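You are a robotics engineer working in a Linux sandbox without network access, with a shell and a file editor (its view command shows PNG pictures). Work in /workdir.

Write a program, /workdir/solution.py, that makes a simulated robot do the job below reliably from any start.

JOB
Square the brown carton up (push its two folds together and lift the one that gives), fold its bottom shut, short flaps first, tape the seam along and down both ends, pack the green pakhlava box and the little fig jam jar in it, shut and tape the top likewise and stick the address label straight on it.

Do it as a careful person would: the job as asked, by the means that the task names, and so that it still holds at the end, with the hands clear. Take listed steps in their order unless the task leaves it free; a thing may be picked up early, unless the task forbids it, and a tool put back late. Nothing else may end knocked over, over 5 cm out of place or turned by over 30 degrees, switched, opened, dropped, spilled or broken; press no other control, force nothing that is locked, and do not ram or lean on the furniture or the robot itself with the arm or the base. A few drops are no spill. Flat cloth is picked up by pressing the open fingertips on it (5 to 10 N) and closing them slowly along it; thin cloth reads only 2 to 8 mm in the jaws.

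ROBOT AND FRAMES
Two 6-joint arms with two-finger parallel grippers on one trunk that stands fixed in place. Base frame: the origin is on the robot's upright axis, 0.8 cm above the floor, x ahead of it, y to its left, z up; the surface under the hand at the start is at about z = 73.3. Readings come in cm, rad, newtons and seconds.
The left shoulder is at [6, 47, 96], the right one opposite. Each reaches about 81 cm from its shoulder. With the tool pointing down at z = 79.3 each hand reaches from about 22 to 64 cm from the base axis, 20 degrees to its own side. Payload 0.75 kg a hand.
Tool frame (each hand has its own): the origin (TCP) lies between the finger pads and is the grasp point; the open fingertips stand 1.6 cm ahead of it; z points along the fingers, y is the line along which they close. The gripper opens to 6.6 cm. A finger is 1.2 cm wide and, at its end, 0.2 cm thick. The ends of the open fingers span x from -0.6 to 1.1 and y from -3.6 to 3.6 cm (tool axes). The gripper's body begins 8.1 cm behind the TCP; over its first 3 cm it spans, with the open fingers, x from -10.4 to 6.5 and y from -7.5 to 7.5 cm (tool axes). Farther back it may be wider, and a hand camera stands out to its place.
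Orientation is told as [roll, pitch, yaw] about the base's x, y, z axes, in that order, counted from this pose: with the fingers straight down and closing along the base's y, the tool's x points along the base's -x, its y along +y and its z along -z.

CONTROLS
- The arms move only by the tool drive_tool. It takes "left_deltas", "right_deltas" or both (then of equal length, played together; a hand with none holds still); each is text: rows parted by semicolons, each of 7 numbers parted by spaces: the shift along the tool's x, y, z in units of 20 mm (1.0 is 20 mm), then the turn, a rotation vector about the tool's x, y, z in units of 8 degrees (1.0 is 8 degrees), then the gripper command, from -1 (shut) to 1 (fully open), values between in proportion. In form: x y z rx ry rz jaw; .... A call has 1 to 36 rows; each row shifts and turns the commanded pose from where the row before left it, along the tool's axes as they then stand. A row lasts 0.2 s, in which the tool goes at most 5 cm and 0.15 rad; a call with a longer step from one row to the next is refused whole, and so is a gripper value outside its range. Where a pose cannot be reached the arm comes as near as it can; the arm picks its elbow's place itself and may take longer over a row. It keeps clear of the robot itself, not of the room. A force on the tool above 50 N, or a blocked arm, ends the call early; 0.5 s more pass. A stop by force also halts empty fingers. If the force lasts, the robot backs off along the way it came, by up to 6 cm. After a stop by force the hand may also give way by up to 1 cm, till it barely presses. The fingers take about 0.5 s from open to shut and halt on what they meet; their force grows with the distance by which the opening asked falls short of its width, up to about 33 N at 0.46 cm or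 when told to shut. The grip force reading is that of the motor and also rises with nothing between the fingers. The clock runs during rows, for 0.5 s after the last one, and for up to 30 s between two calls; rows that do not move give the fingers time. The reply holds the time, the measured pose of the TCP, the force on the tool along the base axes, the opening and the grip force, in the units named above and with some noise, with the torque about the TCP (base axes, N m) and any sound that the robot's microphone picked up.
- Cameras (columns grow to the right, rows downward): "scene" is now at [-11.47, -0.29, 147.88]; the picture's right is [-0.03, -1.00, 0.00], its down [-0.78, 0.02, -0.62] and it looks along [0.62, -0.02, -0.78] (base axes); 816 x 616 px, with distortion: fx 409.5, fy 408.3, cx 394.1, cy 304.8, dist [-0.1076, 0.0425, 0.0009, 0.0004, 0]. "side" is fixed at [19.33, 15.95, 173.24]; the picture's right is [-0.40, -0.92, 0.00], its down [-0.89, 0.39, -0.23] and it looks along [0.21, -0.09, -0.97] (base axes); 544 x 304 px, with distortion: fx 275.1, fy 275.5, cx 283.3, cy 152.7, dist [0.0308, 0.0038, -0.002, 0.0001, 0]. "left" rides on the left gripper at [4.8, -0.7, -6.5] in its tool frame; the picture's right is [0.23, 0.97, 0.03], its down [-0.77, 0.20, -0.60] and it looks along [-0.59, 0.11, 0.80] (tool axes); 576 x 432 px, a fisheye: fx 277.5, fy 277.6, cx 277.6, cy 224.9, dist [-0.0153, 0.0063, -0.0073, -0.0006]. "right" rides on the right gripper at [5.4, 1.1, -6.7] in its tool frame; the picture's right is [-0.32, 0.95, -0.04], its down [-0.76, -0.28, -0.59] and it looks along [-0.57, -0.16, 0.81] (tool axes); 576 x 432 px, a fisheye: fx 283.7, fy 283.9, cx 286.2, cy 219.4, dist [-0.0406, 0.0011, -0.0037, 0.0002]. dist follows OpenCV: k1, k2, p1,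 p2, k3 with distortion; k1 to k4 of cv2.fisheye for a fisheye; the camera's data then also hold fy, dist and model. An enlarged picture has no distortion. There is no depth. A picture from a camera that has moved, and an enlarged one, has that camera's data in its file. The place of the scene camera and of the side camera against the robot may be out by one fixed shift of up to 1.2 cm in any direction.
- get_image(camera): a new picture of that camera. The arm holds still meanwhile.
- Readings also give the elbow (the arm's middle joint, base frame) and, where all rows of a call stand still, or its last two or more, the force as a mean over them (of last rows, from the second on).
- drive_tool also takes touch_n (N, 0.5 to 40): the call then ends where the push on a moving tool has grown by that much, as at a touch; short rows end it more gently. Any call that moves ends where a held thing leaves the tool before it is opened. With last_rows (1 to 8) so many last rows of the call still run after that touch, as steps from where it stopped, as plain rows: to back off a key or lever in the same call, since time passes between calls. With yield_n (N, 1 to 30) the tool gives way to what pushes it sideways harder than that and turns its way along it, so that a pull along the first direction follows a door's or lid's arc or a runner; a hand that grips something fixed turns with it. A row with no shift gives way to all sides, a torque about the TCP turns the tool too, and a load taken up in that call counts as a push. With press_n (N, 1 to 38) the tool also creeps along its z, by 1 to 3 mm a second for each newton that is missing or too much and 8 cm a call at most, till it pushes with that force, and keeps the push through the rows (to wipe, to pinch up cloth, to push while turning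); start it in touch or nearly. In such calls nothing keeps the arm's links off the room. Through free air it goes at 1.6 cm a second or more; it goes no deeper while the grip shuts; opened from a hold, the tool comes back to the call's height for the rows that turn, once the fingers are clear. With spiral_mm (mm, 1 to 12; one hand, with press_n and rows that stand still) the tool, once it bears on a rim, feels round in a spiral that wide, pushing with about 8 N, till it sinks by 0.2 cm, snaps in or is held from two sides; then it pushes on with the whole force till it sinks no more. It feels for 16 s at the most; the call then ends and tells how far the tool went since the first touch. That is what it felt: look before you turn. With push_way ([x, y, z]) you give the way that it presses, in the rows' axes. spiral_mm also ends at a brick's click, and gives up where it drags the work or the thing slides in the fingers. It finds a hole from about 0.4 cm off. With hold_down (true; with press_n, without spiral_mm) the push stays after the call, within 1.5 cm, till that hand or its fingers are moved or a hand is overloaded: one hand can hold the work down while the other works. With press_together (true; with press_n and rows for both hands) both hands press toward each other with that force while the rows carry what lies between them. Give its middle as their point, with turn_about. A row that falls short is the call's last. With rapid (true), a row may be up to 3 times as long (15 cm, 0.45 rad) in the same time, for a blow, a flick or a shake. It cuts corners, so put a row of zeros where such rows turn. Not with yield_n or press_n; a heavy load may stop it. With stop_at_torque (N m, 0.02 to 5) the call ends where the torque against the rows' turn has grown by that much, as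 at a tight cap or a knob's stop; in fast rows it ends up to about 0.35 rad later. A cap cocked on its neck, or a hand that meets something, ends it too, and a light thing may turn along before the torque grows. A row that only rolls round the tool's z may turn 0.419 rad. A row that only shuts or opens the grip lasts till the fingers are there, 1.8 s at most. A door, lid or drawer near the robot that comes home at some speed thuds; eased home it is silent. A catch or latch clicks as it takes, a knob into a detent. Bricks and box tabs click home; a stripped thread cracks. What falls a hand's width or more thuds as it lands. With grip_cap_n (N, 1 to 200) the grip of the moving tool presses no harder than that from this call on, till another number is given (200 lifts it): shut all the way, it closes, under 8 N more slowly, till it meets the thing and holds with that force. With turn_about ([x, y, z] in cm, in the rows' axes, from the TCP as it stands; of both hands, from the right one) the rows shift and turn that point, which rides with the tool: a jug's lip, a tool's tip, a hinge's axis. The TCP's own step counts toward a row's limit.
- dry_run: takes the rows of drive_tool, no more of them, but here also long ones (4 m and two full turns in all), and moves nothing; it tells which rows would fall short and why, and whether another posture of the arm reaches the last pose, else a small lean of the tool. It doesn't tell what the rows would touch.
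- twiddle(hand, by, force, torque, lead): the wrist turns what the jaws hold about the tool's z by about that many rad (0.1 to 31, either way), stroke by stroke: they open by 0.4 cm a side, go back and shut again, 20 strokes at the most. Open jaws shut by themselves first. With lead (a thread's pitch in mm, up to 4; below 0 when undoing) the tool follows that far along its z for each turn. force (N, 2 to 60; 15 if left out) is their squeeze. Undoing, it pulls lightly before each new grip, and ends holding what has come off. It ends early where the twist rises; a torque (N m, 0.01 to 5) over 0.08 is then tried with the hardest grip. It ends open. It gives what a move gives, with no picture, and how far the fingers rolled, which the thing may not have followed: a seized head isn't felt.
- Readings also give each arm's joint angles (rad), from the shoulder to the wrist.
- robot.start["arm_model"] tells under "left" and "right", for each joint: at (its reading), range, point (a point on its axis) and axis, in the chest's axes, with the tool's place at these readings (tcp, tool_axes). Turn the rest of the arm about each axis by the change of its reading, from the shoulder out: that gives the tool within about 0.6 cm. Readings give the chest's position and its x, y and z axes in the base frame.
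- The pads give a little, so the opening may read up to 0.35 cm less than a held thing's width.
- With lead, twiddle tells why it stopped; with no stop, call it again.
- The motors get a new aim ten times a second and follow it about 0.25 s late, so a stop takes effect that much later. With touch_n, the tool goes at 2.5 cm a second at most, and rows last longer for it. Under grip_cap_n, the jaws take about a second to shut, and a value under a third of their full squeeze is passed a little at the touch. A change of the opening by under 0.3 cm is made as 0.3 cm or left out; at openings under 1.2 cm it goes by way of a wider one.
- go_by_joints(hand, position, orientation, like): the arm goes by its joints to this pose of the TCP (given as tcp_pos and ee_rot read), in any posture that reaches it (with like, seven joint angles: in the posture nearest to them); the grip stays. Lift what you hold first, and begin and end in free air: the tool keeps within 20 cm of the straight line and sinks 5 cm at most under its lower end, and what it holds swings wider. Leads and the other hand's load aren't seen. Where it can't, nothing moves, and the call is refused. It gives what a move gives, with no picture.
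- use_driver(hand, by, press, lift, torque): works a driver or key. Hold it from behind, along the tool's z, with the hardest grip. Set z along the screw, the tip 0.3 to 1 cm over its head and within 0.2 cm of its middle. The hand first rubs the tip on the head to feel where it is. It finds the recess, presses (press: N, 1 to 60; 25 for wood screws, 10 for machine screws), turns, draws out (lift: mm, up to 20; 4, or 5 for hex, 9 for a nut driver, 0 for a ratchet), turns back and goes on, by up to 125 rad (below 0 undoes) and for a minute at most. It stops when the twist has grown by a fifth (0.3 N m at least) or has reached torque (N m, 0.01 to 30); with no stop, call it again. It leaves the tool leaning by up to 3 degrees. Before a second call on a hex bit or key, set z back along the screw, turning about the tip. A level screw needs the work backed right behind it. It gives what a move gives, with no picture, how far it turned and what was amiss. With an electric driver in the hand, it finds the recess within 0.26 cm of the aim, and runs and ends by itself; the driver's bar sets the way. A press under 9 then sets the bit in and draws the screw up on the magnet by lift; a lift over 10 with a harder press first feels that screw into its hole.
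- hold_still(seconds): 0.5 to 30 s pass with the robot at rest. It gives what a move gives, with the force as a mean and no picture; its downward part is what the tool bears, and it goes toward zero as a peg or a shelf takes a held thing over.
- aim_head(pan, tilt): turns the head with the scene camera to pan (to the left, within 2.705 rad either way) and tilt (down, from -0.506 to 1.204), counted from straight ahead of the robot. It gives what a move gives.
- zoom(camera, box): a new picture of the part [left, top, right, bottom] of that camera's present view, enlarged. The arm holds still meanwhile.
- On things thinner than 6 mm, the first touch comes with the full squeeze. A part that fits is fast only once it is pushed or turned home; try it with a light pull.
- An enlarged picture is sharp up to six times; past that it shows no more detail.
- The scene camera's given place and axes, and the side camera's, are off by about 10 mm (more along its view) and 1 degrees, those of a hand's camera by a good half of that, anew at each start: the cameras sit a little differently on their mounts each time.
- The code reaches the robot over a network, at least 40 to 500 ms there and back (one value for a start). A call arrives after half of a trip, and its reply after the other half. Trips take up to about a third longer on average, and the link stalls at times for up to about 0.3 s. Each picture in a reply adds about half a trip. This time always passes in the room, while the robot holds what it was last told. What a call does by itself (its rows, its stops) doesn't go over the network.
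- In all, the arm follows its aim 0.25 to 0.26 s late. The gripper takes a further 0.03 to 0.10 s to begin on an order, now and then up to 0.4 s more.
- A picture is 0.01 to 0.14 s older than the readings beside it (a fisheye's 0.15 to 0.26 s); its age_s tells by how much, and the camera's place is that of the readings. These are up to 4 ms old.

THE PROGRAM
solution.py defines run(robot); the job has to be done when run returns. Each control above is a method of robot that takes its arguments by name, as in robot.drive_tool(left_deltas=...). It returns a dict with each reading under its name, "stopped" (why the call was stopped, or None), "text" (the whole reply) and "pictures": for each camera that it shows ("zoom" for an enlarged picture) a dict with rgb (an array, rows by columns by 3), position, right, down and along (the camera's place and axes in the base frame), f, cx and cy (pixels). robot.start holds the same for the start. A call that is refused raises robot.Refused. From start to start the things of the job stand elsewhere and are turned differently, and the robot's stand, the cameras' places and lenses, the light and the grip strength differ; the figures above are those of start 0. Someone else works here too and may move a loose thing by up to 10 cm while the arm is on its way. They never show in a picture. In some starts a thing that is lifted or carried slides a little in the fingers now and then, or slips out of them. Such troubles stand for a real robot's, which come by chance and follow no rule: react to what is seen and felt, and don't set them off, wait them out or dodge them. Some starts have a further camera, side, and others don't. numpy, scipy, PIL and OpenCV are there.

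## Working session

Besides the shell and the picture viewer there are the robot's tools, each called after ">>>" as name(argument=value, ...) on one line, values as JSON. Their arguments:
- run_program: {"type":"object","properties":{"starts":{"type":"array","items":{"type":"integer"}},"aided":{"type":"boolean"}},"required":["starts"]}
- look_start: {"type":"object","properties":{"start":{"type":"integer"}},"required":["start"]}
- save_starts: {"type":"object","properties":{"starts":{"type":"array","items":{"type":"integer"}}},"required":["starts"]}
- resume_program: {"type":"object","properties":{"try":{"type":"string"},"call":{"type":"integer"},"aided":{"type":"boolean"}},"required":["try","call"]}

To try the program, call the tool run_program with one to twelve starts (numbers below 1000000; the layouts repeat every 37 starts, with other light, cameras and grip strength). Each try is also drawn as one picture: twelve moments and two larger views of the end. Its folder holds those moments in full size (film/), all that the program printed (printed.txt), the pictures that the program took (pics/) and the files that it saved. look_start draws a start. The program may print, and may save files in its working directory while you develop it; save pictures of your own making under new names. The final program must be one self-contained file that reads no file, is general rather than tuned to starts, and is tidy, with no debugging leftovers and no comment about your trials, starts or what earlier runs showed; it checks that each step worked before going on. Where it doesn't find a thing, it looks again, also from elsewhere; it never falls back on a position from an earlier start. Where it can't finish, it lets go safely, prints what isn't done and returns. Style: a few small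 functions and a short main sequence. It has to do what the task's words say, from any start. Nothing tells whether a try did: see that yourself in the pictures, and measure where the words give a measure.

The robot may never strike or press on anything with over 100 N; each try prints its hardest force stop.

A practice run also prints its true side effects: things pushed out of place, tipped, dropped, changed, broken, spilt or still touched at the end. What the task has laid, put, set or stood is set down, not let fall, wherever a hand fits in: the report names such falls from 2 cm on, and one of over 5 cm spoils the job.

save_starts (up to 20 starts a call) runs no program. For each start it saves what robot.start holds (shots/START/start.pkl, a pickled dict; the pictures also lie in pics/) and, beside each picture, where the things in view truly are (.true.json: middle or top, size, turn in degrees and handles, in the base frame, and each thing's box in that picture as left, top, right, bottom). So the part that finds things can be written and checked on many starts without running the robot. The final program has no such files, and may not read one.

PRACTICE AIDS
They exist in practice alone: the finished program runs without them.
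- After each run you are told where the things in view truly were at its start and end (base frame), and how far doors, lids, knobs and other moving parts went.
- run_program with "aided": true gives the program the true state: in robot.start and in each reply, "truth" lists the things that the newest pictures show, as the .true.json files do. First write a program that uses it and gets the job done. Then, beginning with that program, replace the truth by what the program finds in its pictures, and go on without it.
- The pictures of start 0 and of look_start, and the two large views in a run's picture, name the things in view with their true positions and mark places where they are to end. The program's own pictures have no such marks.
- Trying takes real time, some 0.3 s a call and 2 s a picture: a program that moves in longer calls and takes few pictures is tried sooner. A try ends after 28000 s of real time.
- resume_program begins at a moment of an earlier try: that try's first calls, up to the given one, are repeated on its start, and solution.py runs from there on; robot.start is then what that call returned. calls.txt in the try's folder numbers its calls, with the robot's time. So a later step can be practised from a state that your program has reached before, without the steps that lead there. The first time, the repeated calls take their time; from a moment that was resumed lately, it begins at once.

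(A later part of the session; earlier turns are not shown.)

```bash
cd /workdir && cat dev/x119.py pk.sh build.py && cat src/z_dev.py && ls | head -80
```

```text
def true_gun(t, guess):
    def miss(v):
        G = moved(guess, [0, 0, 0, *v]); G[:3, 3] = t['centre']
        return [*(carried(G, [HANDLE])[0] - t['handles'][0]) / 0.05, wrap(yaw_of(G) - t['yaw'], 360) * np.hypot(*G[:2, 0]) / 0.3, (np.degrees(np.arccos(G[2, 2])) - t.get('tilt', 0)) / 0.3]
    G = moved(guess, [0, 0, 0, *least_squares(miss, np.zeros(3)).x]); G[:3, 3] = t['centre']
    return G @ shift(z=-2.9)
HANDLE = (-9.35, -1.75, 0)
def gun_text(G):
    return '%s lean %.0f tilt %.0f steer %.0f' % (F(place(G @ ROLLER)), atan(G[2, 0], G[0, 0]) + 60, np.degrees(np.arcsin(G[2, 2])), np.degrees(np.arcsin(G[0, 2])))
def peek(job):
    arm = job.arms[RIGHT]
    look(job, place(arm.at @ arm.nose), 17); record(job, 'peek')
    t, c = job.robot.truth.get(GUN), job.robot.truth.get(CARTON)
    G = arm.at @ inv(arm.load.grip)
    if t and c:
        C = true_carton(job); C[2, 3] = c['centre'][2] + 5.0
        if job.stance == BOTTOM_UP: C[2, 3] = c['centre'][2] + 5.1
        log('     peek', _N[0], 'TRUE', gun_text(inv(C) @ true_gun(t, G)), ' READ', gun_text(inv(job.rim) @ G), ' carton', FF(inv(job.rim) @ C), c.get('tilt'))
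def lay_tape(job):
    def roll(stations, speed=4):
        push = np.array(stations)[:, 3:] @ seam[:3, [X, Z]].T
        arms.glide({RIGHT: Way(seam @ gun_at(stations) @ arm.load.grip, push=push),
                    LEFT: Way([arms[LEFT].pose] * len(push), push=18 * DOWN - push * (0.5, 0.5, 0))}, speed)
        log('    st', stations[-1]); peek(job)
        return place(inv(seam) @ arm.at @ arm.nose)[[X, Z]] - stations[-1][:2]
    def to_seam(_):
        return {RIGHT: Way(job.rim @ gun_at(TAPE_START + TAPE_OVER + TAPE_ALONG) @ arm.load.grip),
                LEFT: Way(job.rim @ above(ON_SEAM, 7), WIDE_OPEN)}
    arms, arm, snaps = job.arms, job.arms[RIGHT], []
    close_in(job, CARTON, to_seam)
    for slide, droop in ((0, 50), (2.5, 20)):
        find_gun_in_hand(job, slide, droop)
        job.travel(to_seam(job.carton))
    arms.move(LEFT, job.rim @ above(ON_SEAM, 6), push=np.outer([0, 18], DOWN), speed=6)
    seam = job.rim; peek(job)
    seam = seam @ shift(0.7 * roll(TAPE_START, 3)[0])
    roll(TAPE_UP, 3)
    roll(TAPE_OVER, 1.2)
    seam = seam @ shift(z=roll(TAPE_ON)[1]); log('  seam', FF(inv(job.rim) @ seam))
    arms.move(LEFT, job.rim @ [shift(-3, 0, 5) @ ON_SEAM, shift(-2, 1.5, 5.5) @ BESIDE_SEAM, BESIDE_SEAM], 5, np.outer([0, 0, 18], DOWN))
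    for st in [TAPE_ALONG[0], (-3, 1.3, 5, -2, -8)] + TAPE_ALONG[1:] + TAPE_DOWN + [(-12.6, -3.7, 39, 10, -1), (-12.6, -3.7, 39, 14, -1), (-12.6, -3.8, 28, 10, 0)] + TAPE_CUT[:1]:
        roll([st])
    raise KeyError('stop')
#!/bin/bash
cd /workdir; grep -E "roll:|peek|  st |gun:|seam|TAPE|FAIL|RETRY" runs/$1*/log.txt | sed 's/l e=.* r e=/e=/; s/roll:[0-9]*//; s/heard: //; s/^ *//; s/, /,/g' | paste -sd' ' | sed 's/ \. /\n/g'
"""build.py [final] | [fake] [until=STEP] [from=RUN:STEP]"""
import sys,glob,pickle
a=dict((x.split('=')+[''])[:2] for x in sys.argv[1:])
src=''.join(open(f).read() for f in sorted(glob.glob('/workdir/src/[a-y]_*.py')))
if 'final' not in a:
    res,frm,n=None,None,0
    if 'from' in a:
        run,frm=a['from'].split(':'); d=glob.glob(f'/workdir/runs/{run}*')[0]; n,s=pickle.load(open(f'{d}/at_{frm}.pkl','rb'))
        if 'rec' in a:
            f=open(f'{d}/rec.pkl','rb')
            while n<int(a['rec']): r=pickle.load(f); n,s=r['n'],r['state']
        res=pickle.dumps(s); print('resume',d.split('/')[-1],'call',n)
    src+=f"\nFAKE={'fake' in a}; UNTIL={a.get('until')!r}; FROM={frm!r}; CALL0={n}; OPT={a!r}\nRESUME={res!r}\n"+open('/workdir/src/z_dev.py').read()+(open('/workdir/'+a['x']).read() if 'x' in a else '')
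open('/tmp/fake_solution.py' if 'fake' in a else '/workdir/solution.py','w').write(src)


# ======================= DEV HOOK =======================
import pickle, traceback, time
np.set_printoptions(precision=1, suppress=True, linewidth=200)
_LOG = open('log.txt', 'w'); _REC = open('rec.pkl', 'wb'); _N = [CALL0, 0.0, '']
NAMES = 'ready survey aside room square t1 bshort bfar bnear blong btape t2 t3 slide spread box jar back tshort tfar tnear tlong ttape label lay press'.split()
def log(*a): print(*a, file=_LOG, flush=True)
def F(v, n=1): return ','.join('%.*f' % (n, x) for x in v)
def FF(T): return F(place(T)) + '/%.0f' % yaw_of(T)
class Spy:
    def __init__(s, r): s.r = r; s.start = r.start; s.Refused = r.Refused; s.truth = {}
    def __getattr__(s, name):
        def f(**k):
            r = getattr(s.r, name)(**k); _N[0] += 1; _N[1] = r.get('clock', _N[1]); s.last = r
            if r.get('pictures') and name == 'zoom': s.truth = {t['name']: t for t in r.get('truth', [])}; s.pic = r['pictures']['zoom']; s.cam = k['camera']
            return r
        return f
_call = Arms.call
def call(self, control, **k):
    try: _call(self, control, **k)
    finally:
        r = self.robot.last
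        who = [f for f in traceback.extract_stack() if f.name not in ('call', 'spy', 'play', 'glide', 'move', 'run', '<lambda>', 'wait', 'attempt', 'sweep')][-1]
        hs = [h for h in HANDS if h + '_deltas' in k or k.get('hand') == h]
        extra = [l for l in r['text'].split('\n') if not l.startswith(('clock', 'left_', 'right_', 'left joints', 'right joints', 'chest', 'head', 'stops so'))]
        log('  .', _N[0], '%s:%d' % (who.name, who.lineno), *['%s e=%s r%.0f F=%s w%.1f' % (h[0], F(place(self[h].at - self[h].pose)), norm(difference(self[h].at, self[h].pose)[3:]), F(r.get(h + '_ft_force', []), 0), self[h].opening) for h in hs], *([] if FAKE else extra))
        a = self[RIGHT]
        if who.name == 'roll': log('    roller', F(place(inv(JOB.rim) @ a.at @ a.nose)), 'q', F(a.measured, 0))
        if who.name == 'open_to': log('    chord', '%.2f' % norm(place(a.at @ shift(y=-a.opening / 2) - self[LEFT].at @ shift(-0.5))))
        if _N[2] in OPT.get('trace', '').split(','):
            look_at(JOB, CARTON); record(JOB, 'trace')
            if CARTON in JOB.robot.truth: log('     ', _N[0], FF(inv(JOB.carton) @ true_carton(JOB)), true_text(JOB))
Arms.call = call
def true_carton(job):
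    T = job.robot.truth; c = T.get(CARTON)
    if not c: return None
    st = job.stance; yaw = wrap(c['yaw'] + 70, 180) - 70
    th = [t['now'] for n, t in T.items() if n.endswith(('left wall', 'right wall'))] + [180 - t['now'] for n, t in T.items() if n.endswith('back wall')] + [88]
    return spot(*c['centre'][:2], job.table, yaw) @ shift(7.5 * cos(th[0]), {2: 7.7, 4: -7.7}.get(st, 0))
def true_text(job):
    T = job.robot.truth; c = T.get(CARTON)
    if not c: return ''
    dz = c['centre'][2] - job.table - [.2, .2, 12.7, 15.6, 5.3][job.stance]; dt = c.get('tilt', 0) - [0, 0, 90, 180, 90][job.stance]
    return ('dz%.1f tilt %s ' % (dz, dt) if abs(dz) > .55 or abs(dt) > 1 else '') + ' '.join(sorted(''.join(w[0] for w in n.split()[2:4])[::-1] + '=%d' % t['now'] for n, t in T.items() if abs(t.get('now', 0)) > 2.5 and 'back wall' not in n))
def record(job, kind, **extra):
    if FAKE: return
    cv2.imwrite('v%03d.jpg' % _N[0], np.ascontiguousarray(job.robot.pic['rgb'][..., ::-1]), [cv2.IMWRITE_JPEG_QUALITY, 96, cv2.IMWRITE_JPEG_SAMPLING_FACTOR, cv2.IMWRITE_JPEG_SAMPLING_FACTOR_444])
    pickle.dump(dict(n=_N[0], kind=kind, cam=job.robot.cam, step=_N[2], pic={k: v for k, v in job.robot.pic.items() if k != 'rgb'}, truth=job.robot.truth, state=snapshot(job), **extra), _REC); _REC.flush()
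def plain(v):
    if isinstance(v, Block): return ('B', v.frame, v.size)
    if isinstance(v, Load): return ('L', [plain(x) for x in v])
    if isinstance(v, dict): return {k: plain(x) for k, x in v.items() if k != 'rgb'}
    if isinstance(v, list): return [plain(x) for x in v]
    return v
def rich(v):
    if isinstance(v, tuple) and len(v) == 2 and isinstance(v[0], str): return Load(*rich(v[1]))
    if isinstance(v, tuple) and len(v) == 3 and isinstance(v[0], str): return Block(*v[1:])
    if isinstance(v, dict): return {k: rich(x) for k, x in v.items()}
    if isinstance(v, list): return [rich(x) for x in v]
    return v
def snapshot(job): return plain(dict(job={k: v for k, v in vars(job).items() if k not in ('robot', 'arms')}, arms={h: vars(a) for h, a in job.arms.items()}))
def wrapped(name, after):
    inner = globals()[name]
    def f(*a):
        out = inner(*a)
        try: after(out, *a)
        except Exception as e: log('hook error', name, repr(e))
        return out
    globals()[name] = f
def _located(out, job, picture, model):
    q, f, v = out; record(job, model.name, frame=picture.frame, grey=picture.grey, result=out); t = job.robot.truth.get(model.name)
    T = None if not t else true_carton(job) if model.name == CARTON else spot(*t['centre'], t['yaw'])
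    log(' ', _N[0], 'SEE', model.name.split()[-1], job.robot.cam[0], 'q%.2f' % q, FF(f), 'd', FF(inv(model.frame) @ f), 'v', F(v[:1] if model.name == CARTON else v * 100, 0), *(['err', F(place(f - T)[:2]) + '/%.1f' % wrap(yaw_of(f) - yaw_of(T), 180), true_text(job) if model.name == CARTON else ''] if t else []))
wrapped('locate', _located)
def _gun(out, job, *_):
    a = job.arms[RIGHT]; record(job, 'held ' + GUN); t = job.robot.truth.get(GUN); log('  gun: grip', F(place(a.load.grip)), 'dip %.0f' % atan(-a.load.grip[2, 2], a.load.grip[0, 2]), 'true', t and F(carried(inv(a.at @ inv(a.load.grip)), [t['centre']])[0] - (0, 0, 2.9)))
wrapped('find_gun_in_hand', _gun)
def _tape(out, picture, xs, zs):
    c = [np.log(np.median(colours_at(picture, xs, y + np.linspace(-0.8, 0.8, 9), zs), 0) + 4) for y in (-4.8, 0, 4.8)]; d = c[1] - (c[0] + c[2]) / 2
    if np.size(xs) == 1 and zs[1] > -2: record(JOB, 'tape', frame=JOB.rim @ picture.frame)
    if not out or abs(np.mean(xs)) > 9: log('  TAPE %.0f' % np.mean(xs), '%.2f' % (d @ (2, -1, 0)), F(d * 100, 0), out)
wrapped('shows_tape', _tape)
def _packed(out, job, name): record(job, 'packed ' + name); log('  PACKED', out)
wrapped('is_packed', _packed)
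wrapped('feeder_is_bare', lambda out, job: (record(job, 'bare'), log('  BARE', _N[0], out)))
wrapped('calibrate', lambda out, job: log('CAL cam', F(difference(job.mount, np.eye(4)), 2), *[F(a.zeros, 2) for a in job.arms.values()]))
wrapped('choose_spots', lambda out, job: log('  work', FF(job.work_spot), 'pack', FF(job.pack_spot), 'edge', FF(job.edge), 'table %.2f' % job.table, *[F(job.things[n].size) for n in (BOX, JAR)]))
wrapped('roomiest', lambda i, *rooms: log('  rooms', traceback.extract_stack()[-3].name, i, F(np.array(rooms)[:, i])))
wrapped('best_fit', lambda out, signs, shape, spans: spans == [4, 4, 30] and log('  LABEL', F(out), '%.2f' % np.average(signs, weights=shape(*out))))
_back = back_off
def back_off(job):
    import sys
    log('RETRY', sys.exc_info()[1]); _back(job)
if FAKE:
    def find(job, name, leeway=0):
        look_at(job, name)
        if name == CARTON:
            if _N[2] == 'survey': job.carton = true_carton(job)
            return job.carton
        if _N[2] == 'survey':
            t = job.robot.truth[name]; job.things[name] = Block(spot(*t['centre'][:2], job.table + 7.5 * (name == LABEL), t['yaw']), np.array(t['size']) * ((.83, .83, 1) if name == JAR else 1))
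        return job.things[name].frame
    def find_table(job): look(job, (45, 0, 74), 9); job.table = job.robot.truth[CARTON]['foot_top_z'][0]; job.edge = spot(np.clip(place(true_carton(job))[0] - 13, 21, 31.5), -5, job.table, 0)
    def see_fingertips(picture, arm, reach): return [(t, project(picture, place(arm.at @ shift(*t)))) for t in np.array([(0, 3, 0), (0, -3, 0)])]
    def touch_down(job, hand, pose, height): job.arms.move(hand, pose)
    def find_gun_in_hand(job, *_): job.arms[RIGHT].load = job.arms[RIGHT].load._replace(grip=aim(-2.9, -1.75, 1, 0, 41, 180))
    def confirm_flaps(job, which, angle): job.upper_flaps[which] = angle
    def find_gun_on_edge(job): return None
    def is_packed(job, name): job.park(); return True
    def is_spread(job): job.park(); return True
    find_stance = check_label = shows_tape = feeder_is_bare = lambda *a: True
def run(robot):
    global JOB
    spy = Spy(robot)
    if RESUME: spy.start = spy.hold_still(seconds=0.5)
    JOB = job = Job(spy); first = 0
    if RESUME:
        s = rich(pickle.loads(RESUME)); vars(job).update(s['job']); first = NAMES.index(FROM)
        job.lens['rgb'] = np.zeros((616, 816, 3), np.uint8)
        for h in HANDS: vars(job.arms[h]).update(s['arms'][h]); job.arms[h].read(spy.start)
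    try:
        for name, (_, *step) in list(zip(NAMES, STEPS, strict=True))[first:]:
            _N[2] = name; log('STEP', name, _N[0], 't=%.0f' % _N[1]); pickle.dump((_N[0], snapshot(job)), open('at_%s.pkl' % name, 'wb'))
            if name == UNTIL: break
            attempt(job, *step)
        log('DONE', _N[0], 't=%.0f' % _N[1])
    except Exception as e:
        log('FAILED', _N[2], repr(e), [(f.name, f.lineno) for f in traceback.extract_tb(e.__traceback__)[1:]])
        if isinstance(e, Trouble): give_up(job)
    if not FAKE and job.carton is not None:
        look_at(job, CARTON); record(job, 'end')
bot.sh
build.py
dev
drift.py
ed.py
final_109.py
fk.sh
fks.sh
last.sh
lg.sh
m.png
m2.png
mont.py
pics
pk.sh
runs
shots
sm.sh
solution.py
src
src_069
src_072
src_075
src_076
src_077
src_087
src_088
src_104
src_108
src_109
src_113
src_118
start0
tl.sh
```

```bash
cd /workdir && cat dev/st2.py && python3 dev/st2.py 118 && cat dev/x117.py
```

```text
import glob,re,sys
for f in sorted(sum([glob.glob('/workdir/runs/%s_start*/log.txt'%r) for r in sys.argv[1:]],[])):
    n=f.split('/')[-2]
    L=open(f).read().split('\n'); step=None; cur=None; out=[]
    for i,l in enumerate(L):
        if l.startswith('STEP'): step=l.split()[1]
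        if l.strip().startswith('gun: grip'):
            if cur is None or cur['r']: cur=dict(step=step,r=[],ok='?'); out.append(cur)
            cur['dip']=l.split()[4]
        if ' roll:' in l and cur is not None:
            w=re.findall(r'w(\d\.\d)',l)[-1]; h=l.split('heard:')[1] if 'heard:' in l else ''
            cur['r'].append((w,h.replace('rip','r').replace('snap','S').replace(', ','').strip(),L[i+1].split()[1],re.findall(r'F=(\S+)',l)[-1],re.findall(r' r(\d+) ',l)[-1]))
        if 'TAPE' in l and cur is not None: cur['ok']='ok    ' if 'True' in l else 'BAD'+l.split()[1]
    for c in out:
        r=c['r']
        if len(r)>=7: print(n[9:].ljust(3),c['step'][0],c['dip'],c['ok'],' | '.join('%s r%s F%s w%s %s'%(x[2],x[4],x[3],x[0],x[1]) for x in r[4:7]))
112 b 70 ok     -14.1,-0.2,-1.9 r7 F-1,-10,-3 w2.2 rrrrr | -13.1,0.3,-2.3 r3 F-2,10,-2 w2.2 r | -13.1,-0.0,-3.9 r2 F-4,-10,-0 w2.2 r
112 t 73 ok     -12.6,-0.2,-0.6 r4 F0,-10,4 w2.4 rrrrr | -12.4,0.2,-2.2 r1 F-2,18,-12 w2.2 r | -12.4,-0.0,-3.3 r1 F-3,4,1 w2.2 
114 b 60 BAD10 -12.3,-0.1,-0.7 r3 F-0,-14,-2 w2.4 rrrr | -12.0,0.1,-1.8 r2 F-1,-11,-1 w2.3 r | -11.9,-0.3,-3.4 r2 F-1,2,-0 w2.3 r
114 b 39 ok     -12.4,0.2,-0.1 r3 F-0,1,3 w2.3 rrrr | -12.6,-0.2,-1.9 r2 F-2,2,-0 w2.2 r | -12.1,-0.6,-3.5 r1 F-4,-2,1 w2.3 r
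114 t 39 ok     -13.3,-0.0,-1.2 r5 F-0,-4,-2 w2.2 rrrr | -12.4,0.1,-1.6 r2 F-2,3,-0 w2.2 r | -12.1,-0.3,-3.5 r2 F-3,-2,1 w2.2 r
116 b 41 ok     -11.8,0.3,0.3 r2 F0,-10,2 w2.3 rrrr | -12.8,-0.1,-2.0 r2 F-1,-10,-2 w2.2 r | -12.0,-0.4,-3.6 r1 F-3,-3,-1 w2.2 
116 t 40 ok     -12.0,0.5,0.4 r2 F1,-12,2 w2.3 rrrr | -12.8,-0.2,-1.5 r2 F-2,-9,-0 w2.2 r | -12.6,-0.6,-3.8 r1 F-4,-4,-1 w2.2 r
119 b 57 ok     -13.9,0.1,-1.3 r6 F-1,-2,-2 w2.2 rrrrr | -12.5,0.2,-1.8 r2 F-1,-1,-1 w2.2 r | -12.1,-0.2,-3.7 r2 F-3,6,-1 w2.2 r
119 t 73 ok     -13.3,-0.4,-2.4 r7 F0,-9,-1 w2.2 rrrrr | -11.4,0.1,-2.2 r2 F-2,17,-11 w2.2 r | -11.4,-0.0,-3.9 r2 F-2,-1,-0 w2.2 r
123 b 73 ok     -12.2,0.3,-0.3 r3 F1,-10,2 w2.3 rrrrr | -12.3,0.2,-2.7 r2 F-2,18,-8 w2.2 r | -12.3,0.0,-3.9 r1 F-3,7,1 w2.2 r
123 t 73 ok     -13.4,-0.7,-2.4 r7 F0,-10,-1 w2.2 rrrrr | -11.4,-0.1,-2.1 r2 F-1,16,-11 w2.2 r | -11.4,-0.0,-3.8 r2 F-2,-1,-0 w2.2 r
124 b 66 BAD-11 -13.4,-0.4,-2.0 r6 F0,-12,-4 w2.2 rrrr | -12.1,-0.1,-2.3 r2 F-3,20,-8 w2.2  | -12.1,-0.2,-3.5 r2 F-4,6,2 w2.2 
124 b 71 BAD-11 -13.5,-0.3,-2.0 r7 F0,-12,-4 w2.2 rrr | -12.2,-0.3,-2.4 r2 F-2,18,-8 w2.2 Sr | -12.2,-0.3,-3.3 r2 F-3,6,2 w2.2 
124 b 67 BAD-11 -13.3,-1.0,-1.7 r6 F-0,-11,-5 w2.2 rrS | -12.3,-0.8,-2.0 r2 F-4,19,-8 w2.2  | -11.9,-1.0,-2.8 r2 F-5,8,2 w2.2 
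124 b 72 ok     -13.4,-0.1,-1.6 r6 F0,-12,-4 w2.2 rrrr | -12.2,0.1,-1.8 r2 F-2,18,-8 w2.2 r | -11.6,0.0,-2.3 r2 F-6,9,3 w2.3 
124 t 73 BAD-10 -12.6,-0.0,-1.1 r4 F-1,-11,1 w2.3 rrrr | -11.9,0.3,-1.7 r2 F0,18,-8 w2.2 Sr | -11.8,0.2,-3.6 r1 F-3,-2,2 w2.2 r
124 t 73 ok     -12.1,0.7,-0.3 r3 F-0,-11,3 w2.3 rrrrr | -12.1,0.7,-2.0 r2 F-1,19,-10 w2.2 r | -12.0,0.7,-2.9 r2 F-6,7,2 w2.2 
134 b 75 BAD-11 -13.8,-0.3,-1.9 r6 F0,-10,-3 w2.2 rrrr | -12.3,-0.2,-2.4 r2 F-2,17,-8 w2.2  | -12.2,-0.1,-3.5 r1 F-3,3,1 w2.2 
21  b 71 BAD-11 -12.3,0.1,-0.8 r3 F0,-10,1 w2.3 rrrrr | -12.0,-0.0,-2.6 r2 F-1,20,-9 w2.2  | -12.0,0.1,-3.5 r1 F-3,5,2 w2.2 
21  b 70 ok     -12.3,0.2,-0.9 r3 F-0,-9,0 w2.3 rrrrr | -11.8,0.1,-2.7 r2 F-1,19,-8 w2.2 r | -11.7,0.0,-3.8 r2 F-4,7,0 w2.2 r
21  t 72 BAD-10 -11.7,-0.3,-1.1 r3 F-1,-10,3 w2.4 rr | -11.3,-0.1,-2.7 r2 F-0,19,-11 w2.2 Sr | -11.2,-0.1,-3.9 r2 F-2,2,0 w2.2 r
21  t 72 ok     -13.0,-0.4,-1.7 r5 F-1,-8,1 w2.2 rrrr | -11.1,0.0,-2.8 r2 F2,19,-12 w2.3 r | -11.1,-0.1,-3.8 r2 F-4,2,1 w2.2 r
85  b 70 ok     -13.4,-0.2,-2.2 r6 F-2,-12,-4 w2.2 rrrrr | -11.9,0.1,-2.1 r2 F-1,19,-9 w2.2 r | -11.9,-0.1,-3.5 r1 F-4,6,2 w2.2 
85  t 71 ok     -13.9,-0.7,-1.7 r7 F-1,-8,-4 w2.2 rrrrr | -12.2,0.1,-2.0 r2 F0,20,-12 w2.2 r | -12.3,-0.1,-3.7 r1 F-4,1,-0 w2.2 r
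95  b 71 ok     -13.0,-0.0,-1.1 r4 F-1,-7,1 w2.3 rrrr | -11.9,-0.1,-2.7 r2 F-0,15,-9 w2.2 r | -11.9,0.0,-3.8 r2 F-4,3,0 w2.2 r
95  t 39 ok     -12.8,-0.1,-1.6 r4 F-2,-16,-3 w2.2 rrrrr | -12.3,-0.1,-1.8 r2 F-2,-5,0 w2.2 r | -12.2,-0.4,-3.6 r1 F-3,-1,0 w2.2 r

_ts = tape_seam
def _many(job):
    for i in range(3):
        take_gun(job); log('PIECE', lay_tape(job)); attempt(job, lay_gun, job.gun_home.frame)
        if i == 0:
            with suppress(Trouble): check_tape(job)
STEPS[NAMES.index('ttape')] = ('x', _many)
```

```bash
cd /workdir && ./pk.sh 119 | cut -c1-260; echo; ./pk.sh 120 | cut -c1-260
```

```text
. 191 take_gun:1324 r e=-0.2,0.1,0.2 r0 F=-6,1,2 w5.5 gun: grip -2.5,-1.8,1.4 dip 43 true 0.5,-0.2,-0.5 gun: grip -2.7,-1.8,1.4 dip 42 true -0.0,-0.3,-0.6 peek 203 TRUE 16.3,-0.1,2.2 lean -16 tilt -0 steer -0  READ 16.8,0.2,1.9 lean -15 tilt -0 steer -1  carto
204  e=-0.1,0.0,-0.2 r1 F=12,0,-3 w2.2 rip st (12.6,-4.1,-32,-4,0) peek 205 TRUE 12.6,-0.8,-4.0 lean -31 tilt 1 steer 4  READ 12.6,-0.3,-4.3 lean -32 tilt 1 steer 0  carton -0.1,0.7,-0.3/1 90
206  e=-0.6,0.8,-0.2 r2 F=6,-3,-10 w2.3 rip st (12.6,-1.2,-32,-7,0) peek 207 TRUE 12.6,0.1,-1.5 lean -28 tilt -1 steer -1  READ 11.2,-0.3,-1.3 lean -33 tilt 1 steer 0  carton -0.0,0.6,-0.3/1 90
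208  e=-1.0,1.1,-0.2 r3 F=8,3,7 w2.2 rip,rip st (10.5,1.3,-26,-3.5,-8) peek 209 TRUE 7.7,0.2,1.3 lean -29 tilt -2 steer -1  READ 8.3,-0.4,1.2 lean -29 tilt 1 steer -1  carton -0.0,0.6,-0.3/1 90
210  e=-0.2,0.3,-0.1 r1 F=-3,-7,1 w2.2 rip,rip st (4,1.3,-15,-2,-8) peek 211 TRUE 2.9,-0.1,1.3 lean -17 tilt -1 steer 0  READ 3.4,-0.1,1.2 lean -16 tilt 0 steer -0  carton -0.1,0.8,-0.3/1 90 seam 0.0,0.0,-0.1/0
213  e=-0.3,0.5,0.0 r1 F=-4,-6,1 w2.2 st (3,1.3,-13,-2,-8) peek 214 TRUE 1.9,-0.1,1.3 lean -14 tilt -1 steer -1  READ 2.2,0.1,1.2 lean -14 tilt -0 steer -1  carton 0.0,0.8,-0.3/1 90
215  e=-0.2,0.5,-0.1 r1 F=-2,-9,1 w2.2 rip,rip,rip st (-3,1.3,5,-2,-8) peek 216 TRUE -3.9,-0.4,1.3 lean 4 tilt -0 steer 1  READ -3.7,0.2,1.0 lean 4 tilt -1 steer 0  carton 0.0,0.8,-0.3/1 90
217  e=-0.7,0.6,-0.4 r2 F=0,-13,0 w2.2 rip,rip st (-9.5,1.3,24,-2,-8) peek 218 TRUE -10.4,-0.8,1.3 lean 24 tilt -1 steer 1  READ -10.7,0.0,0.5 lean 22 tilt -2 steer 1  carton 0.0,0.8,-0.3/1 90
219  e=-1.1,0.8,-0.8 r5 F=1,-13,-6 w2.2 st (-11,0.3,30,-2,-5) peek 220 TRUE -13.5,-0.9,-1.4 lean 24 tilt -4 steer 3  READ -13.1,-0.2,-1.6 lean 25 tilt -4 steer 3  carton 0.0,0.8,-0.3/1 90
221  e=-0.5,0.6,-0.5 r3 F=2,-17,-6 w2.2 st (-14.2,-0.3,35,-1,-3) peek 222 TRUE -15.7,-0.5,-1.5 lean 29 tilt -6 steer 7  READ -15.5,0.1,-1.7 lean 30 tilt -6 steer 8  carton -0.1,0.8,-0.3/1 90
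223  e=0.0,0.2,0.4 r3 F=0,2,-1 w2.2 st (-14,-1.7,38,0,0) peek 224 TRUE -14.6,-0.7,-1.8 lean 33 tilt -5 steer 7  READ -14.4,0.1,-1.9 lean 34 tilt -5 steer 8  carton -0.1,0.8,-0.3/1 90
225  e=0.3,-0.1,0.4 r2 F=-2,1,-2 w2.2 rip st (-12.6,-1.7,40,4.5,-1) peek 226 TRUE -12.7,-0.8,-1.8 lean 36 tilt -4 steer 5  READ -12.5,-0.0,-1.9 lean 37 tilt -4 steer 6  carton -0.1,0.8,-0.3/1 90
227  e=0.2,-0.2,0.6 r2 F=-2,-4,-0 w2.2 st (-12.6,-2,40,6,-1) peek 228 TRUE -12.8,-0.7,-1.9 lean 36 tilt -4 steer 6  READ -12.4,-0.1,-1.7 lean 37 tilt -4 steer 6  carton -0.0,0.6,-0.3/1 90
229  e=0.0,-0.2,0.3 r1 F=-4,-6,-0 w2.2 rip st (-12.6,-3.7,39,6,-1) peek 230 TRUE -12.8,-0.9,-3.8 lean 35 tilt -3 steer 5  READ -12.4,-0.4,-3.6 lean 37 tilt -3 steer 6  carton -0.0,0.6,-0.3/1 90
231  e=0.1,-0.4,0.2 r2 F=-4,-1,0 w2.2 rip st (-12.6,-3.7,39,10,-1) peek 232 TRUE -12.8,-1.0,-4.1 lean 34 tilt -3 steer 4  READ -12.1,-0.6,-3.7 lean 37 tilt -3 steer 5  carton -0.0,0.6,-0.3/1 90
233  e=1.1,-1.2,0.3 r4 F=-7,-3,-1 w2.4 st (-12.6,-3.7,39,14,-1) peek 234 TRUE -12.7,-1.3,-5.2 lean 29 tilt -4 steer 0  READ -10.8,-0.7,-3.3 lean 38 tilt -2 steer 3  carton -0.1,0.5,-0.3/1 90
235  e=1.1,-1.2,0.2 r3 F=-4,19,-6 w2.4 st (-12.6,-3.8,28,10,0) peek 236 TRUE -12.9,-1.2,-4.8 lean 20 tilt -2 steer -3  READ -10.6,-0.7,-3.4 lean 28 tilt -1 steer 1  carton -0.0,0.5,-0.3/1 90
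237  e=1.2,-1.0,-0.2 r3 F=1,23,-2 w2.4 snap st (-12.6,-3.8,14,5,0) peek 238 TRUE -13.2,-0.8,-4.8 lean 7 tilt 1 steer -5  READ -10.6,-0.3,-3.7 lean 16 tilt 2 steer -2  carton -0.1,0.5,-0.3/1 90 FAILED btape KeyError('stop') [('attempt',1561),('tape_seam',1404),

gun: grip -3.0,-1.8,1.1 dip 66 true -0.1,-0.4,-0.8 gun: grip -2.9,-1.8,1.4 dip 66 true -0.1,-0.4,-0.6 peek 207 TRUE 16.0,-0.4,2.1 lean -16 tilt 0 steer -0  READ 16.6,-0.1,1.8 lean -16 tilt 0 steer -0  carton 0.0,0.7,-0.3/1 90
208  e=-0.2,-0.0,-0.1 r0 F=13,-1,-5 w2.2 rip st (12.6,-4.1,-32,-4,0) peek 209 TRUE 12.4,-0.8,-4.0 lean -31 tilt -0 steer 3  READ 12.5,-0.2,-4.2 lean -32 tilt 0 steer 0  carton 0.0,0.7,-0.3/1 90
210  e=-0.7,1.1,-0.2 r3 F=6,-2,-9 w2.3 rip st (12.6,-1.2,-32,-7,0) peek 211 TRUE 12.4,-0.3,-1.5 lean -27 tilt 0 steer 0  READ 10.6,-0.2,-1.2 lean -34 tilt 1 steer 2  carton 0.0,0.7,-0.3/1 90
212  e=-1.1,1.1,-0.4 r5 F=7,1,6 w2.2 rip,rip st (10.5,1.3,-26,-3.5,-8) peek 213 TRUE 7.0,-0.7,1.3 lean -31 tilt -1 steer 3  READ 7.4,-0.6,1.2 lean -31 tilt 1 steer -0  carton 0.0,0.7,-0.3/1 90
214  e=-0.2,0.3,0.0 r2 F=-3,-7,2 w2.2 rip,rip st (4,1.3,-15,-2,-8) peek 215 TRUE 2.4,-0.2,1.3 lean -18 tilt -1 steer 0  READ 3.1,0.1,1.3 lean -16 tilt -0 steer -1  carton 0.0,0.7,-0.3/1 90 seam -0.1,-0.0,0.0/-0
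217  e=-0.1,0.5,0.1 r2 F=-2,-5,2 w2.2 rip st (3,1.3,-13,-2,-8) peek 218 TRUE 1.1,-0.2,1.3 lean -16 tilt -1 steer -0  READ 1.8,0.2,1.3 lean -15 tilt -0 steer -0  carton 0.0,0.9,-0.3/1 90
219  e=-0.6,0.6,0.0 r2 F=-0,-6,4 w2.2 rip,rip st (-3,1.3,5,-2,-8) peek 220 TRUE -4.6,-0.9,1.2 lean 3 tilt -0 steer 1  READ -4.3,0.0,1.1 lean 3 tilt -0 steer 0  carton 0.0,0.9,-0.3/1 90
221  e=-0.5,0.6,-0.4 r3 F=-1,-10,2 w2.3 rip,rip st (-9.5,1.3,24,-2,-8) peek 222 TRUE -10.5,-0.8,1.1 lean 24 tilt 0 steer 0  READ -11.0,0.4,0.3 lean 21 tilt -1 steer 1  carton 0.1,0.9,-0.3/1 90
223  e=-0.8,0.8,-0.8 r6 F=-0,-12,-3 w2.2 st (-11,0.3,30,-2,-5) peek 224 TRUE -14.1,-1.3,-2.1 lean 22 tilt -0 steer -1  READ -13.5,0.0,-1.9 lean 24 tilt -1 steer 0  carton 0.1,0.9,-0.3/1 90
225  e=-0.5,0.4,-0.6 r4 F=1,-14,-4 w2.2 st (-14.2,-0.3,35,-1,-3) peek 226 TRUE -16.2,-1.3,-2.1 lean 29 tilt -0 steer -1  READ -15.7,0.0,-1.9 lean 31 tilt -1 steer 0  carton 0.1,0.9,-0.3/1 90
227  e=-0.1,0.2,0.1 r2 F=0,-6,-1 w2.2 st (-14,-1.7,38,0,0) peek 228 TRUE -15.2,-1.2,-2.3 lean 34 tilt 0 steer -2  READ -14.7,0.1,-2.1 lean 36 tilt -1 steer -0  carton 0.1,0.9,-0.3/1 90
229  e=0.7,-0.3,-0.1 r2 F=-1,21,-8 w2.2 rip st (-12.6,-1.7,40,4.5,-1) peek 230 TRUE -12.8,-1.2,-2.3 lean 37 tilt 0 steer -3  READ -12.2,0.1,-2.0 lean 39 tilt -0 steer -1  carton 0.1,0.9,-0.3/1 90
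231  e=0.7,-0.4,0.3 r2 F=-3,5,-1 w2.2 st (-12.6,-2,40,6,-1) peek 232 TRUE -12.8,-1.1,-2.4 lean 37 tilt -0 steer -2  READ -12.2,0.0,-2.0 lean 39 tilt -1 steer -2  carton 0.1,0.9,-0.3/1 90
233  e=0.3,-0.3,0.3 r1 F=-4,5,1 w2.2 st (-12.6,-3.7,39,6,-1) peek 234 TRUE -12.7,-1.3,-3.6 lean 37 tilt 0 steer -2  READ -12.2,-0.1,-3.2 lean 40 tilt -1 steer -1  carton 0.1,0.9,-0.3/1 90
235  e=0.2,-0.3,0.2 r2 F=-4,-3,-0 w2.2 st (-12.6,-3.7,39,10,-1) peek 236 TRUE -12.7,-1.2,-3.7 lean 37 tilt 0 steer -2  READ -12.1,-0.2,-3.2 lean 40 tilt -1 steer -1  carton 0.1,0.9,-0.3/1 90
237  e=0.3,-0.5,0.5 r3 F=-8,10,2 w2.3 st (-12.6,-3.7,39,14,-1) peek 238 TRUE -12.7,-1.2,-3.8 lean 36 tilt -1 steer -2  READ -11.7,-0.3,-2.5 lean 42 tilt -1 steer -1  carton -0.0,0.8,-0.3/1 90
239  e=0.6,-0.8,0.5 r4 F=-5,19,-6 w2.3 rip st (-12.6,-3.8,28,10,0) peek 240 TRUE -12.8,-1.0,-3.9 lean 24 tilt 0 steer -2  READ -11.1,-0.4,-2.6 lean 31 tilt 0 steer -2  carton -0.0,0.8,-0.3/1 90
241  e=0.9,-0.9,-0.0 r3 F=-0,15,-4 w2.3 snap st (-12.6,-3.8,14,5,0) peek 242 TRUE -12.9,-1.1,-4.5 lean 9 tilt 1 steer -2  READ -10.8,-0.2,-3.4 lean 17 tilt 1 steer -2  carton -0.0,0.8,-0.3/1 90 FAILED btape KeyError('stop') [('attempt',1561),('tape_seam',1404)
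```

```bash
cd /workdir && cat dev/ds.py | head -60; grep -n "SEE carton\|gun: grip\|TAPE\|STEP" runs/118_start124/log.txt | sed -n '/btape/,/t2/p' | cut -c1-170 | head -40
```

```text
"""dataset helpers"""
import glob,pickle,sys,os
exec(''.join(open(f).read() for f in sorted(glob.glob('/workdir/src/[a-y]_*.py'))))
np.set_printoptions(precision=2,suppress=True,linewidth=200)
def rich(v):
    if isinstance(v, tuple) and len(v) == 2 and isinstance(v[0], str): return Load(*rich(v[1]))
    if isinstance(v, tuple) and len(v) == 3 and isinstance(v[0], str): return Block(*v[1:])
    if isinstance(v, dict): return {k: rich(x) for k, x in v.items()}
    if isinstance(v, list): return [rich(x) for x in v]
    return v
def recs(d):
    d=glob.glob('/workdir/runs/'+d)[0] if not d.startswith('/') else d
    out=[]; f=open(d+'/rec.pkl','rb')
    while True:
        try: r=pickle.load(f)
        except EOFError: return out
        r['file']='%s/v%03d.jpg'%(d,r['n']); r['state']=rich(r['state']); out.append(r)
def pic(r): return Picture(cv2.imread(r['file'])[...,::-1].copy(),camera_frame(r['pic'])@r['state']['job']['mount'],r['pic']['f'],(r['pic']['cx'],r['pic']['cy']),r.get('grey',0))
def rectify(c,frame,w,h,res):
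    i,j=np.meshgrid(np.arange(int(w*res)),np.arange(int(h*res)))
    uv=project(c,carried(frame,np.stack([i/res-w/2,h/2-j/res,0*i],-1))).astype(np.float32)
    return cv2.remap(np.ascontiguousarray(c.rgb),uv[...,0],uv[...,1],cv2.INTER_CUBIC)
def show(ims,cols,w=None,f='/workdir/m.png'):
    ims=[np.dstack([i]*3) if i.ndim==2 else i for i in ims]
    if w: ims=[cv2.resize(i,(w,int(w*i.shape[0]/i.shape[1])),interpolation=cv2.INTER_AREA) for i in ims]
    H,W=max(i.shape[0] for i in ims),max(i.shape[1] for i in ims); out=np.zeros((H*-(-len(ims)//cols),W*cols,3),np.uint8)
    for k,i in enumerate(ims): out[k//cols*H:,k%cols*W:][:i.shape[0],:i.shape[1]]=i
    cv2.imwrite(f,out[...,::-1])
def F(v, n=1): return ','.join('%.*f' % (n, x) for x in v)
def FF(T): return F(place(T)) + '/%.0f' % yaw_of(T)
def armof(r,h):
    a=Arm.__new__(Arm); vars(a).update(r['state']['arms'][h]); return a
def jobof(r):
    j=Job.__new__(Job); vars(j).update(r['state']['job']); j.arms={h:armof(r,h) for h in HANDS}; return j
def true_state(r):
    """frame, angle, flaps of the carton in a record"""
    T=r['truth']; J=r['state']['job']; c=T[CARTON]; st=J['stance']; yaw=wrap(c['yaw']+70,180)-70
    th=([t['now'] for n,t in T.items() if n.endswith(('left wall','right wall'))]+[180-t['now'] for n,t in T.items() if n.endswith('back wall')]+[88])[0]
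    fl=J['flaps'].copy()
    for e,en,order in((0,'bottom',('left','right','back','front')),(1,'top',('left','right','front','back'))):
        for i,s in enumerate(order):
            t=T.get(f'brown carton {s} {en} flap')
            if t: fl[e,i]=t['now']
    return spot(*c['centre'][:2],r['table'],yaw)@shift(7.5*cos(th),{2:7.7,4:-7.7}.get(st,0)),th,fl
def allrecs(*pats):
    for p in pats:
        for d in sorted(glob.glob('/workdir/runs/'+p)):
            R=recs(d); z=[r['truth'][CARTON]['foot_top_z'][0] for r in R if r['kind']=='wide' and CARTON in r['truth']][0]
            for r in R: r['table']=z; r['run']=d.split('/')[-1].replace('start','')
            yield R
def cyl(r,z0,z1): return np.array([(r*cos(a),r*sin(a),z) for a in range(0,360,20) for z in(z0,z1)])
def draw(P,parts,im=None,col=(0,255,255),crop=0):
    im=np.uint8(np.clip(P.rgb,0,255)).copy() if im is None else im
    for p in parts: cv2.polylines(im,[cv2.convexHull(np.int32(project(P,p)*16))],True,col,1,cv2.LINE_AA,4)
    if crop:
        uv=project(P,np.vstack(parts)); c=(uv.min(0)+uv.max(0))/2; h=max((uv.max(0)-uv.min(0))*(1,4/3))*crop
        im=cv2.getRectSubPix(im,(int(h),int(h*.75)),tuple(map(float,c)))
    return im
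def prep(R):
    w=[r for r in R if r['kind']=='wide'][1]; P=pic(w); t=rectify(P,spot(50,-5,74,-90),110,34,2).reshape(-1,3); grey=np.float32(np.median(t[t.min(1)>np.median(t.min(1))],0))
194:STEP btape 185 t=411
195:  186 SEE carton s q1.53 41.5,-13.6,74.9/-54 d -0.2,-0.2,0.0/-0 v 90 err -0.6,-0.5/-0.3 bb=50 bf=47 bl=87 br=87 tb=6 tf=-3 wl=90
202:  193 SEE carton s q1.50 41.6,-13.6,74.9/-55 d 0.1,0.1,0.0/-1 v 90 err -0.5,-0.5/-0.8 bb=50 bf=47 bl=87 br=87 tb=6 tf=-3 wl=90
205:  196 SEE carton s q1.39 41.5,-13.6,74.9/-54 d -0.1,-0.0,0.0/1 v 90 err -0.6,-0.5/-0.3 bb=50 bf=47 bl=87 br=87 tb=6 tf=-3 wl=90
206:  gun: grip -3.0,-1.8,1.1 dip 67 true 0.0,-0.3,-0.8
208:  gun: grip -2.9,-1.8,1.3 dip 66 true 0.0,-0.4,-0.5
239:  220 SEE carton s q1.48 41.8,-13.6,74.9/-55 d 0.2,0.2,0.0/-0 v 90 err -0.5,-0.5/-0.6 bb=90 bf=90 bl=90 br=90 tf=-4 wl=90 wr=90
241:  TAPE -10 0.24 7,-10,-65 True
242:  TAPE 10 0.23 5,-14,-67 True
243:  TAPE -11 -0.00 -0,-0,0 False
247:  226 SEE carton s q1.48 41.8,-13.6,74.9/-55 d 0.0,0.0,0.0/0 v 90 err -0.5,-0.5/-0.6 bb=90 bf=90 bl=90 br=90 tb=6 tf=-4 wl=90 wr=90
256:  234 SEE carton s q1.49 41.8,-13.6,74.9/-55 d 0.0,-0.0,0.0/0 v 90 err -0.5,-0.5/-0.6 bf=90 br=90 tf=-4 wr=90
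259:  237 SEE carton s q1.26 41.7,-13.6,74.9/-54 d -0.0,-0.0,0.0/0 v 90 err -0.6,-0.5/-0.3 bb=90 bf=90 bl=90 br=90 tb=6 tf=-4 wl=90 wr=90
260:  gun: grip -3.1,-1.8,1.0 dip 71 true -0.2,-0.3,-0.7
262:  gun: grip -2.8,-1.8,1.1 dip 71 true -0.0,-0.3,-0.6
294:  262 SEE carton s q1.48 42.0,-13.6,74.9/-55 d 0.2,0.2,0.0/-0 v 90 err -0.5,-0.5/-0.6 bb=90 bf=90 bl=90 br=90 tf=-4 wl=90 wr=90
296:  TAPE -10 0.24 7,-11,-65 True
297:  TAPE 10 0.24 5,-14,-67 True
298:  TAPE -11 0.01 0,-1,-1 False
302:  268 SEE carton s q1.48 42.0,-13.6,74.9/-55 d -0.0,-0.0,0.0/-0 v 90 err -0.5,-0.5/-0.7 bb=90 bf=90 bl=90 br=90 tb=6 tf=-4 wl=90 wr=90
314:  278 SEE carton s q1.48 41.9,-13.6,74.9/-55 d -0.0,-0.0,0.0/-0 v 90 err -0.6,-0.5/-0.8 bf=90 br=90 wr=90
325:  288 SEE carton s q1.49 42.0,-13.6,74.9/-55 d 0.0,0.0,0.0/0 v 90 err -0.5,-0.5/-0.7 br=90 wr=90
329:  292 SEE carton s q1.25 41.8,-13.5,74.9/-54 d -0.2,-0.1,0.0/0 v 90 err -0.7,-0.4/-0.2 bb=90 bf=90 bl=90 br=90 tb=6 tf=-4 wl=90 wr=90
330:  gun: grip -3.0,-1.8,1.1 dip 67 true -0.3,-0.3,-0.8
332:  gun: grip -2.6,-1.8,1.3 dip 67 true 0.0,-0.3,-0.6
370:  320 SEE carton s q1.49 42.1,-13.6,74.9/-55 d 0.2,0.1,0.0/-0 v 90 err -0.5,-0.5/-0.6 bb=90 bl=90 br=90 wl=90 wr=90
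372:  TAPE -10 0.24 7,-11,-65 True
373:  TAPE 10 0.24 5,-13,-67 True
374:  TAPE -11 0.01 -0,-1,-1 False
378:  326 SEE carton s q1.49 42.1,-13.6,74.9/-55 d 0.0,-0.0,0.0/-0 v 90 err -0.5,-0.5/-0.6 bb=90 bf=90 bl=90 br=90 tb=6 tf=-4 wl=90 wr=90
387:  334 SEE carton s q1.49 42.1,-13.6,74.9/-55 d 0.0,0.0,0.0/-0 v 90 err -0.5,-0.5/-0.7 br=90 wr=90
390:  337 SEE carton s q1.28 41.9,-13.5,74.9/-55 d -0.2,-0.1,0.0/0 v 90 err -0.7,-0.4/-0.6 bb=90 bf=90 bl=90 br=90 tb=6 tf=-4 wl=90 wr=90
391:  gun: grip -3.1,-1.8,1.0 dip 72 true -0.7,-0.4,-0.8
393:  gun: grip -2.4,-1.8,1.2 dip 72 true 0.0,-0.4,-0.6
427:  365 SEE carton s q1.51 42.1,-13.6,74.9/-55 d 0.2,0.1,0.0/-0 v 90 err -0.5,-0.6/-0.8 bb=90 bl=90 br=90 wl=90 wr=90
429:  TAPE -10 0.24 7,-10,-65 True
430:  TAPE 10 0.23 5,-13,-67 True
431:  TAPE -11 0.23 16,9,8 True
432:  TAPE -11 0.25 19,13,12 True
433:  TAPE 11 0.23 8,-7,-38 True
```

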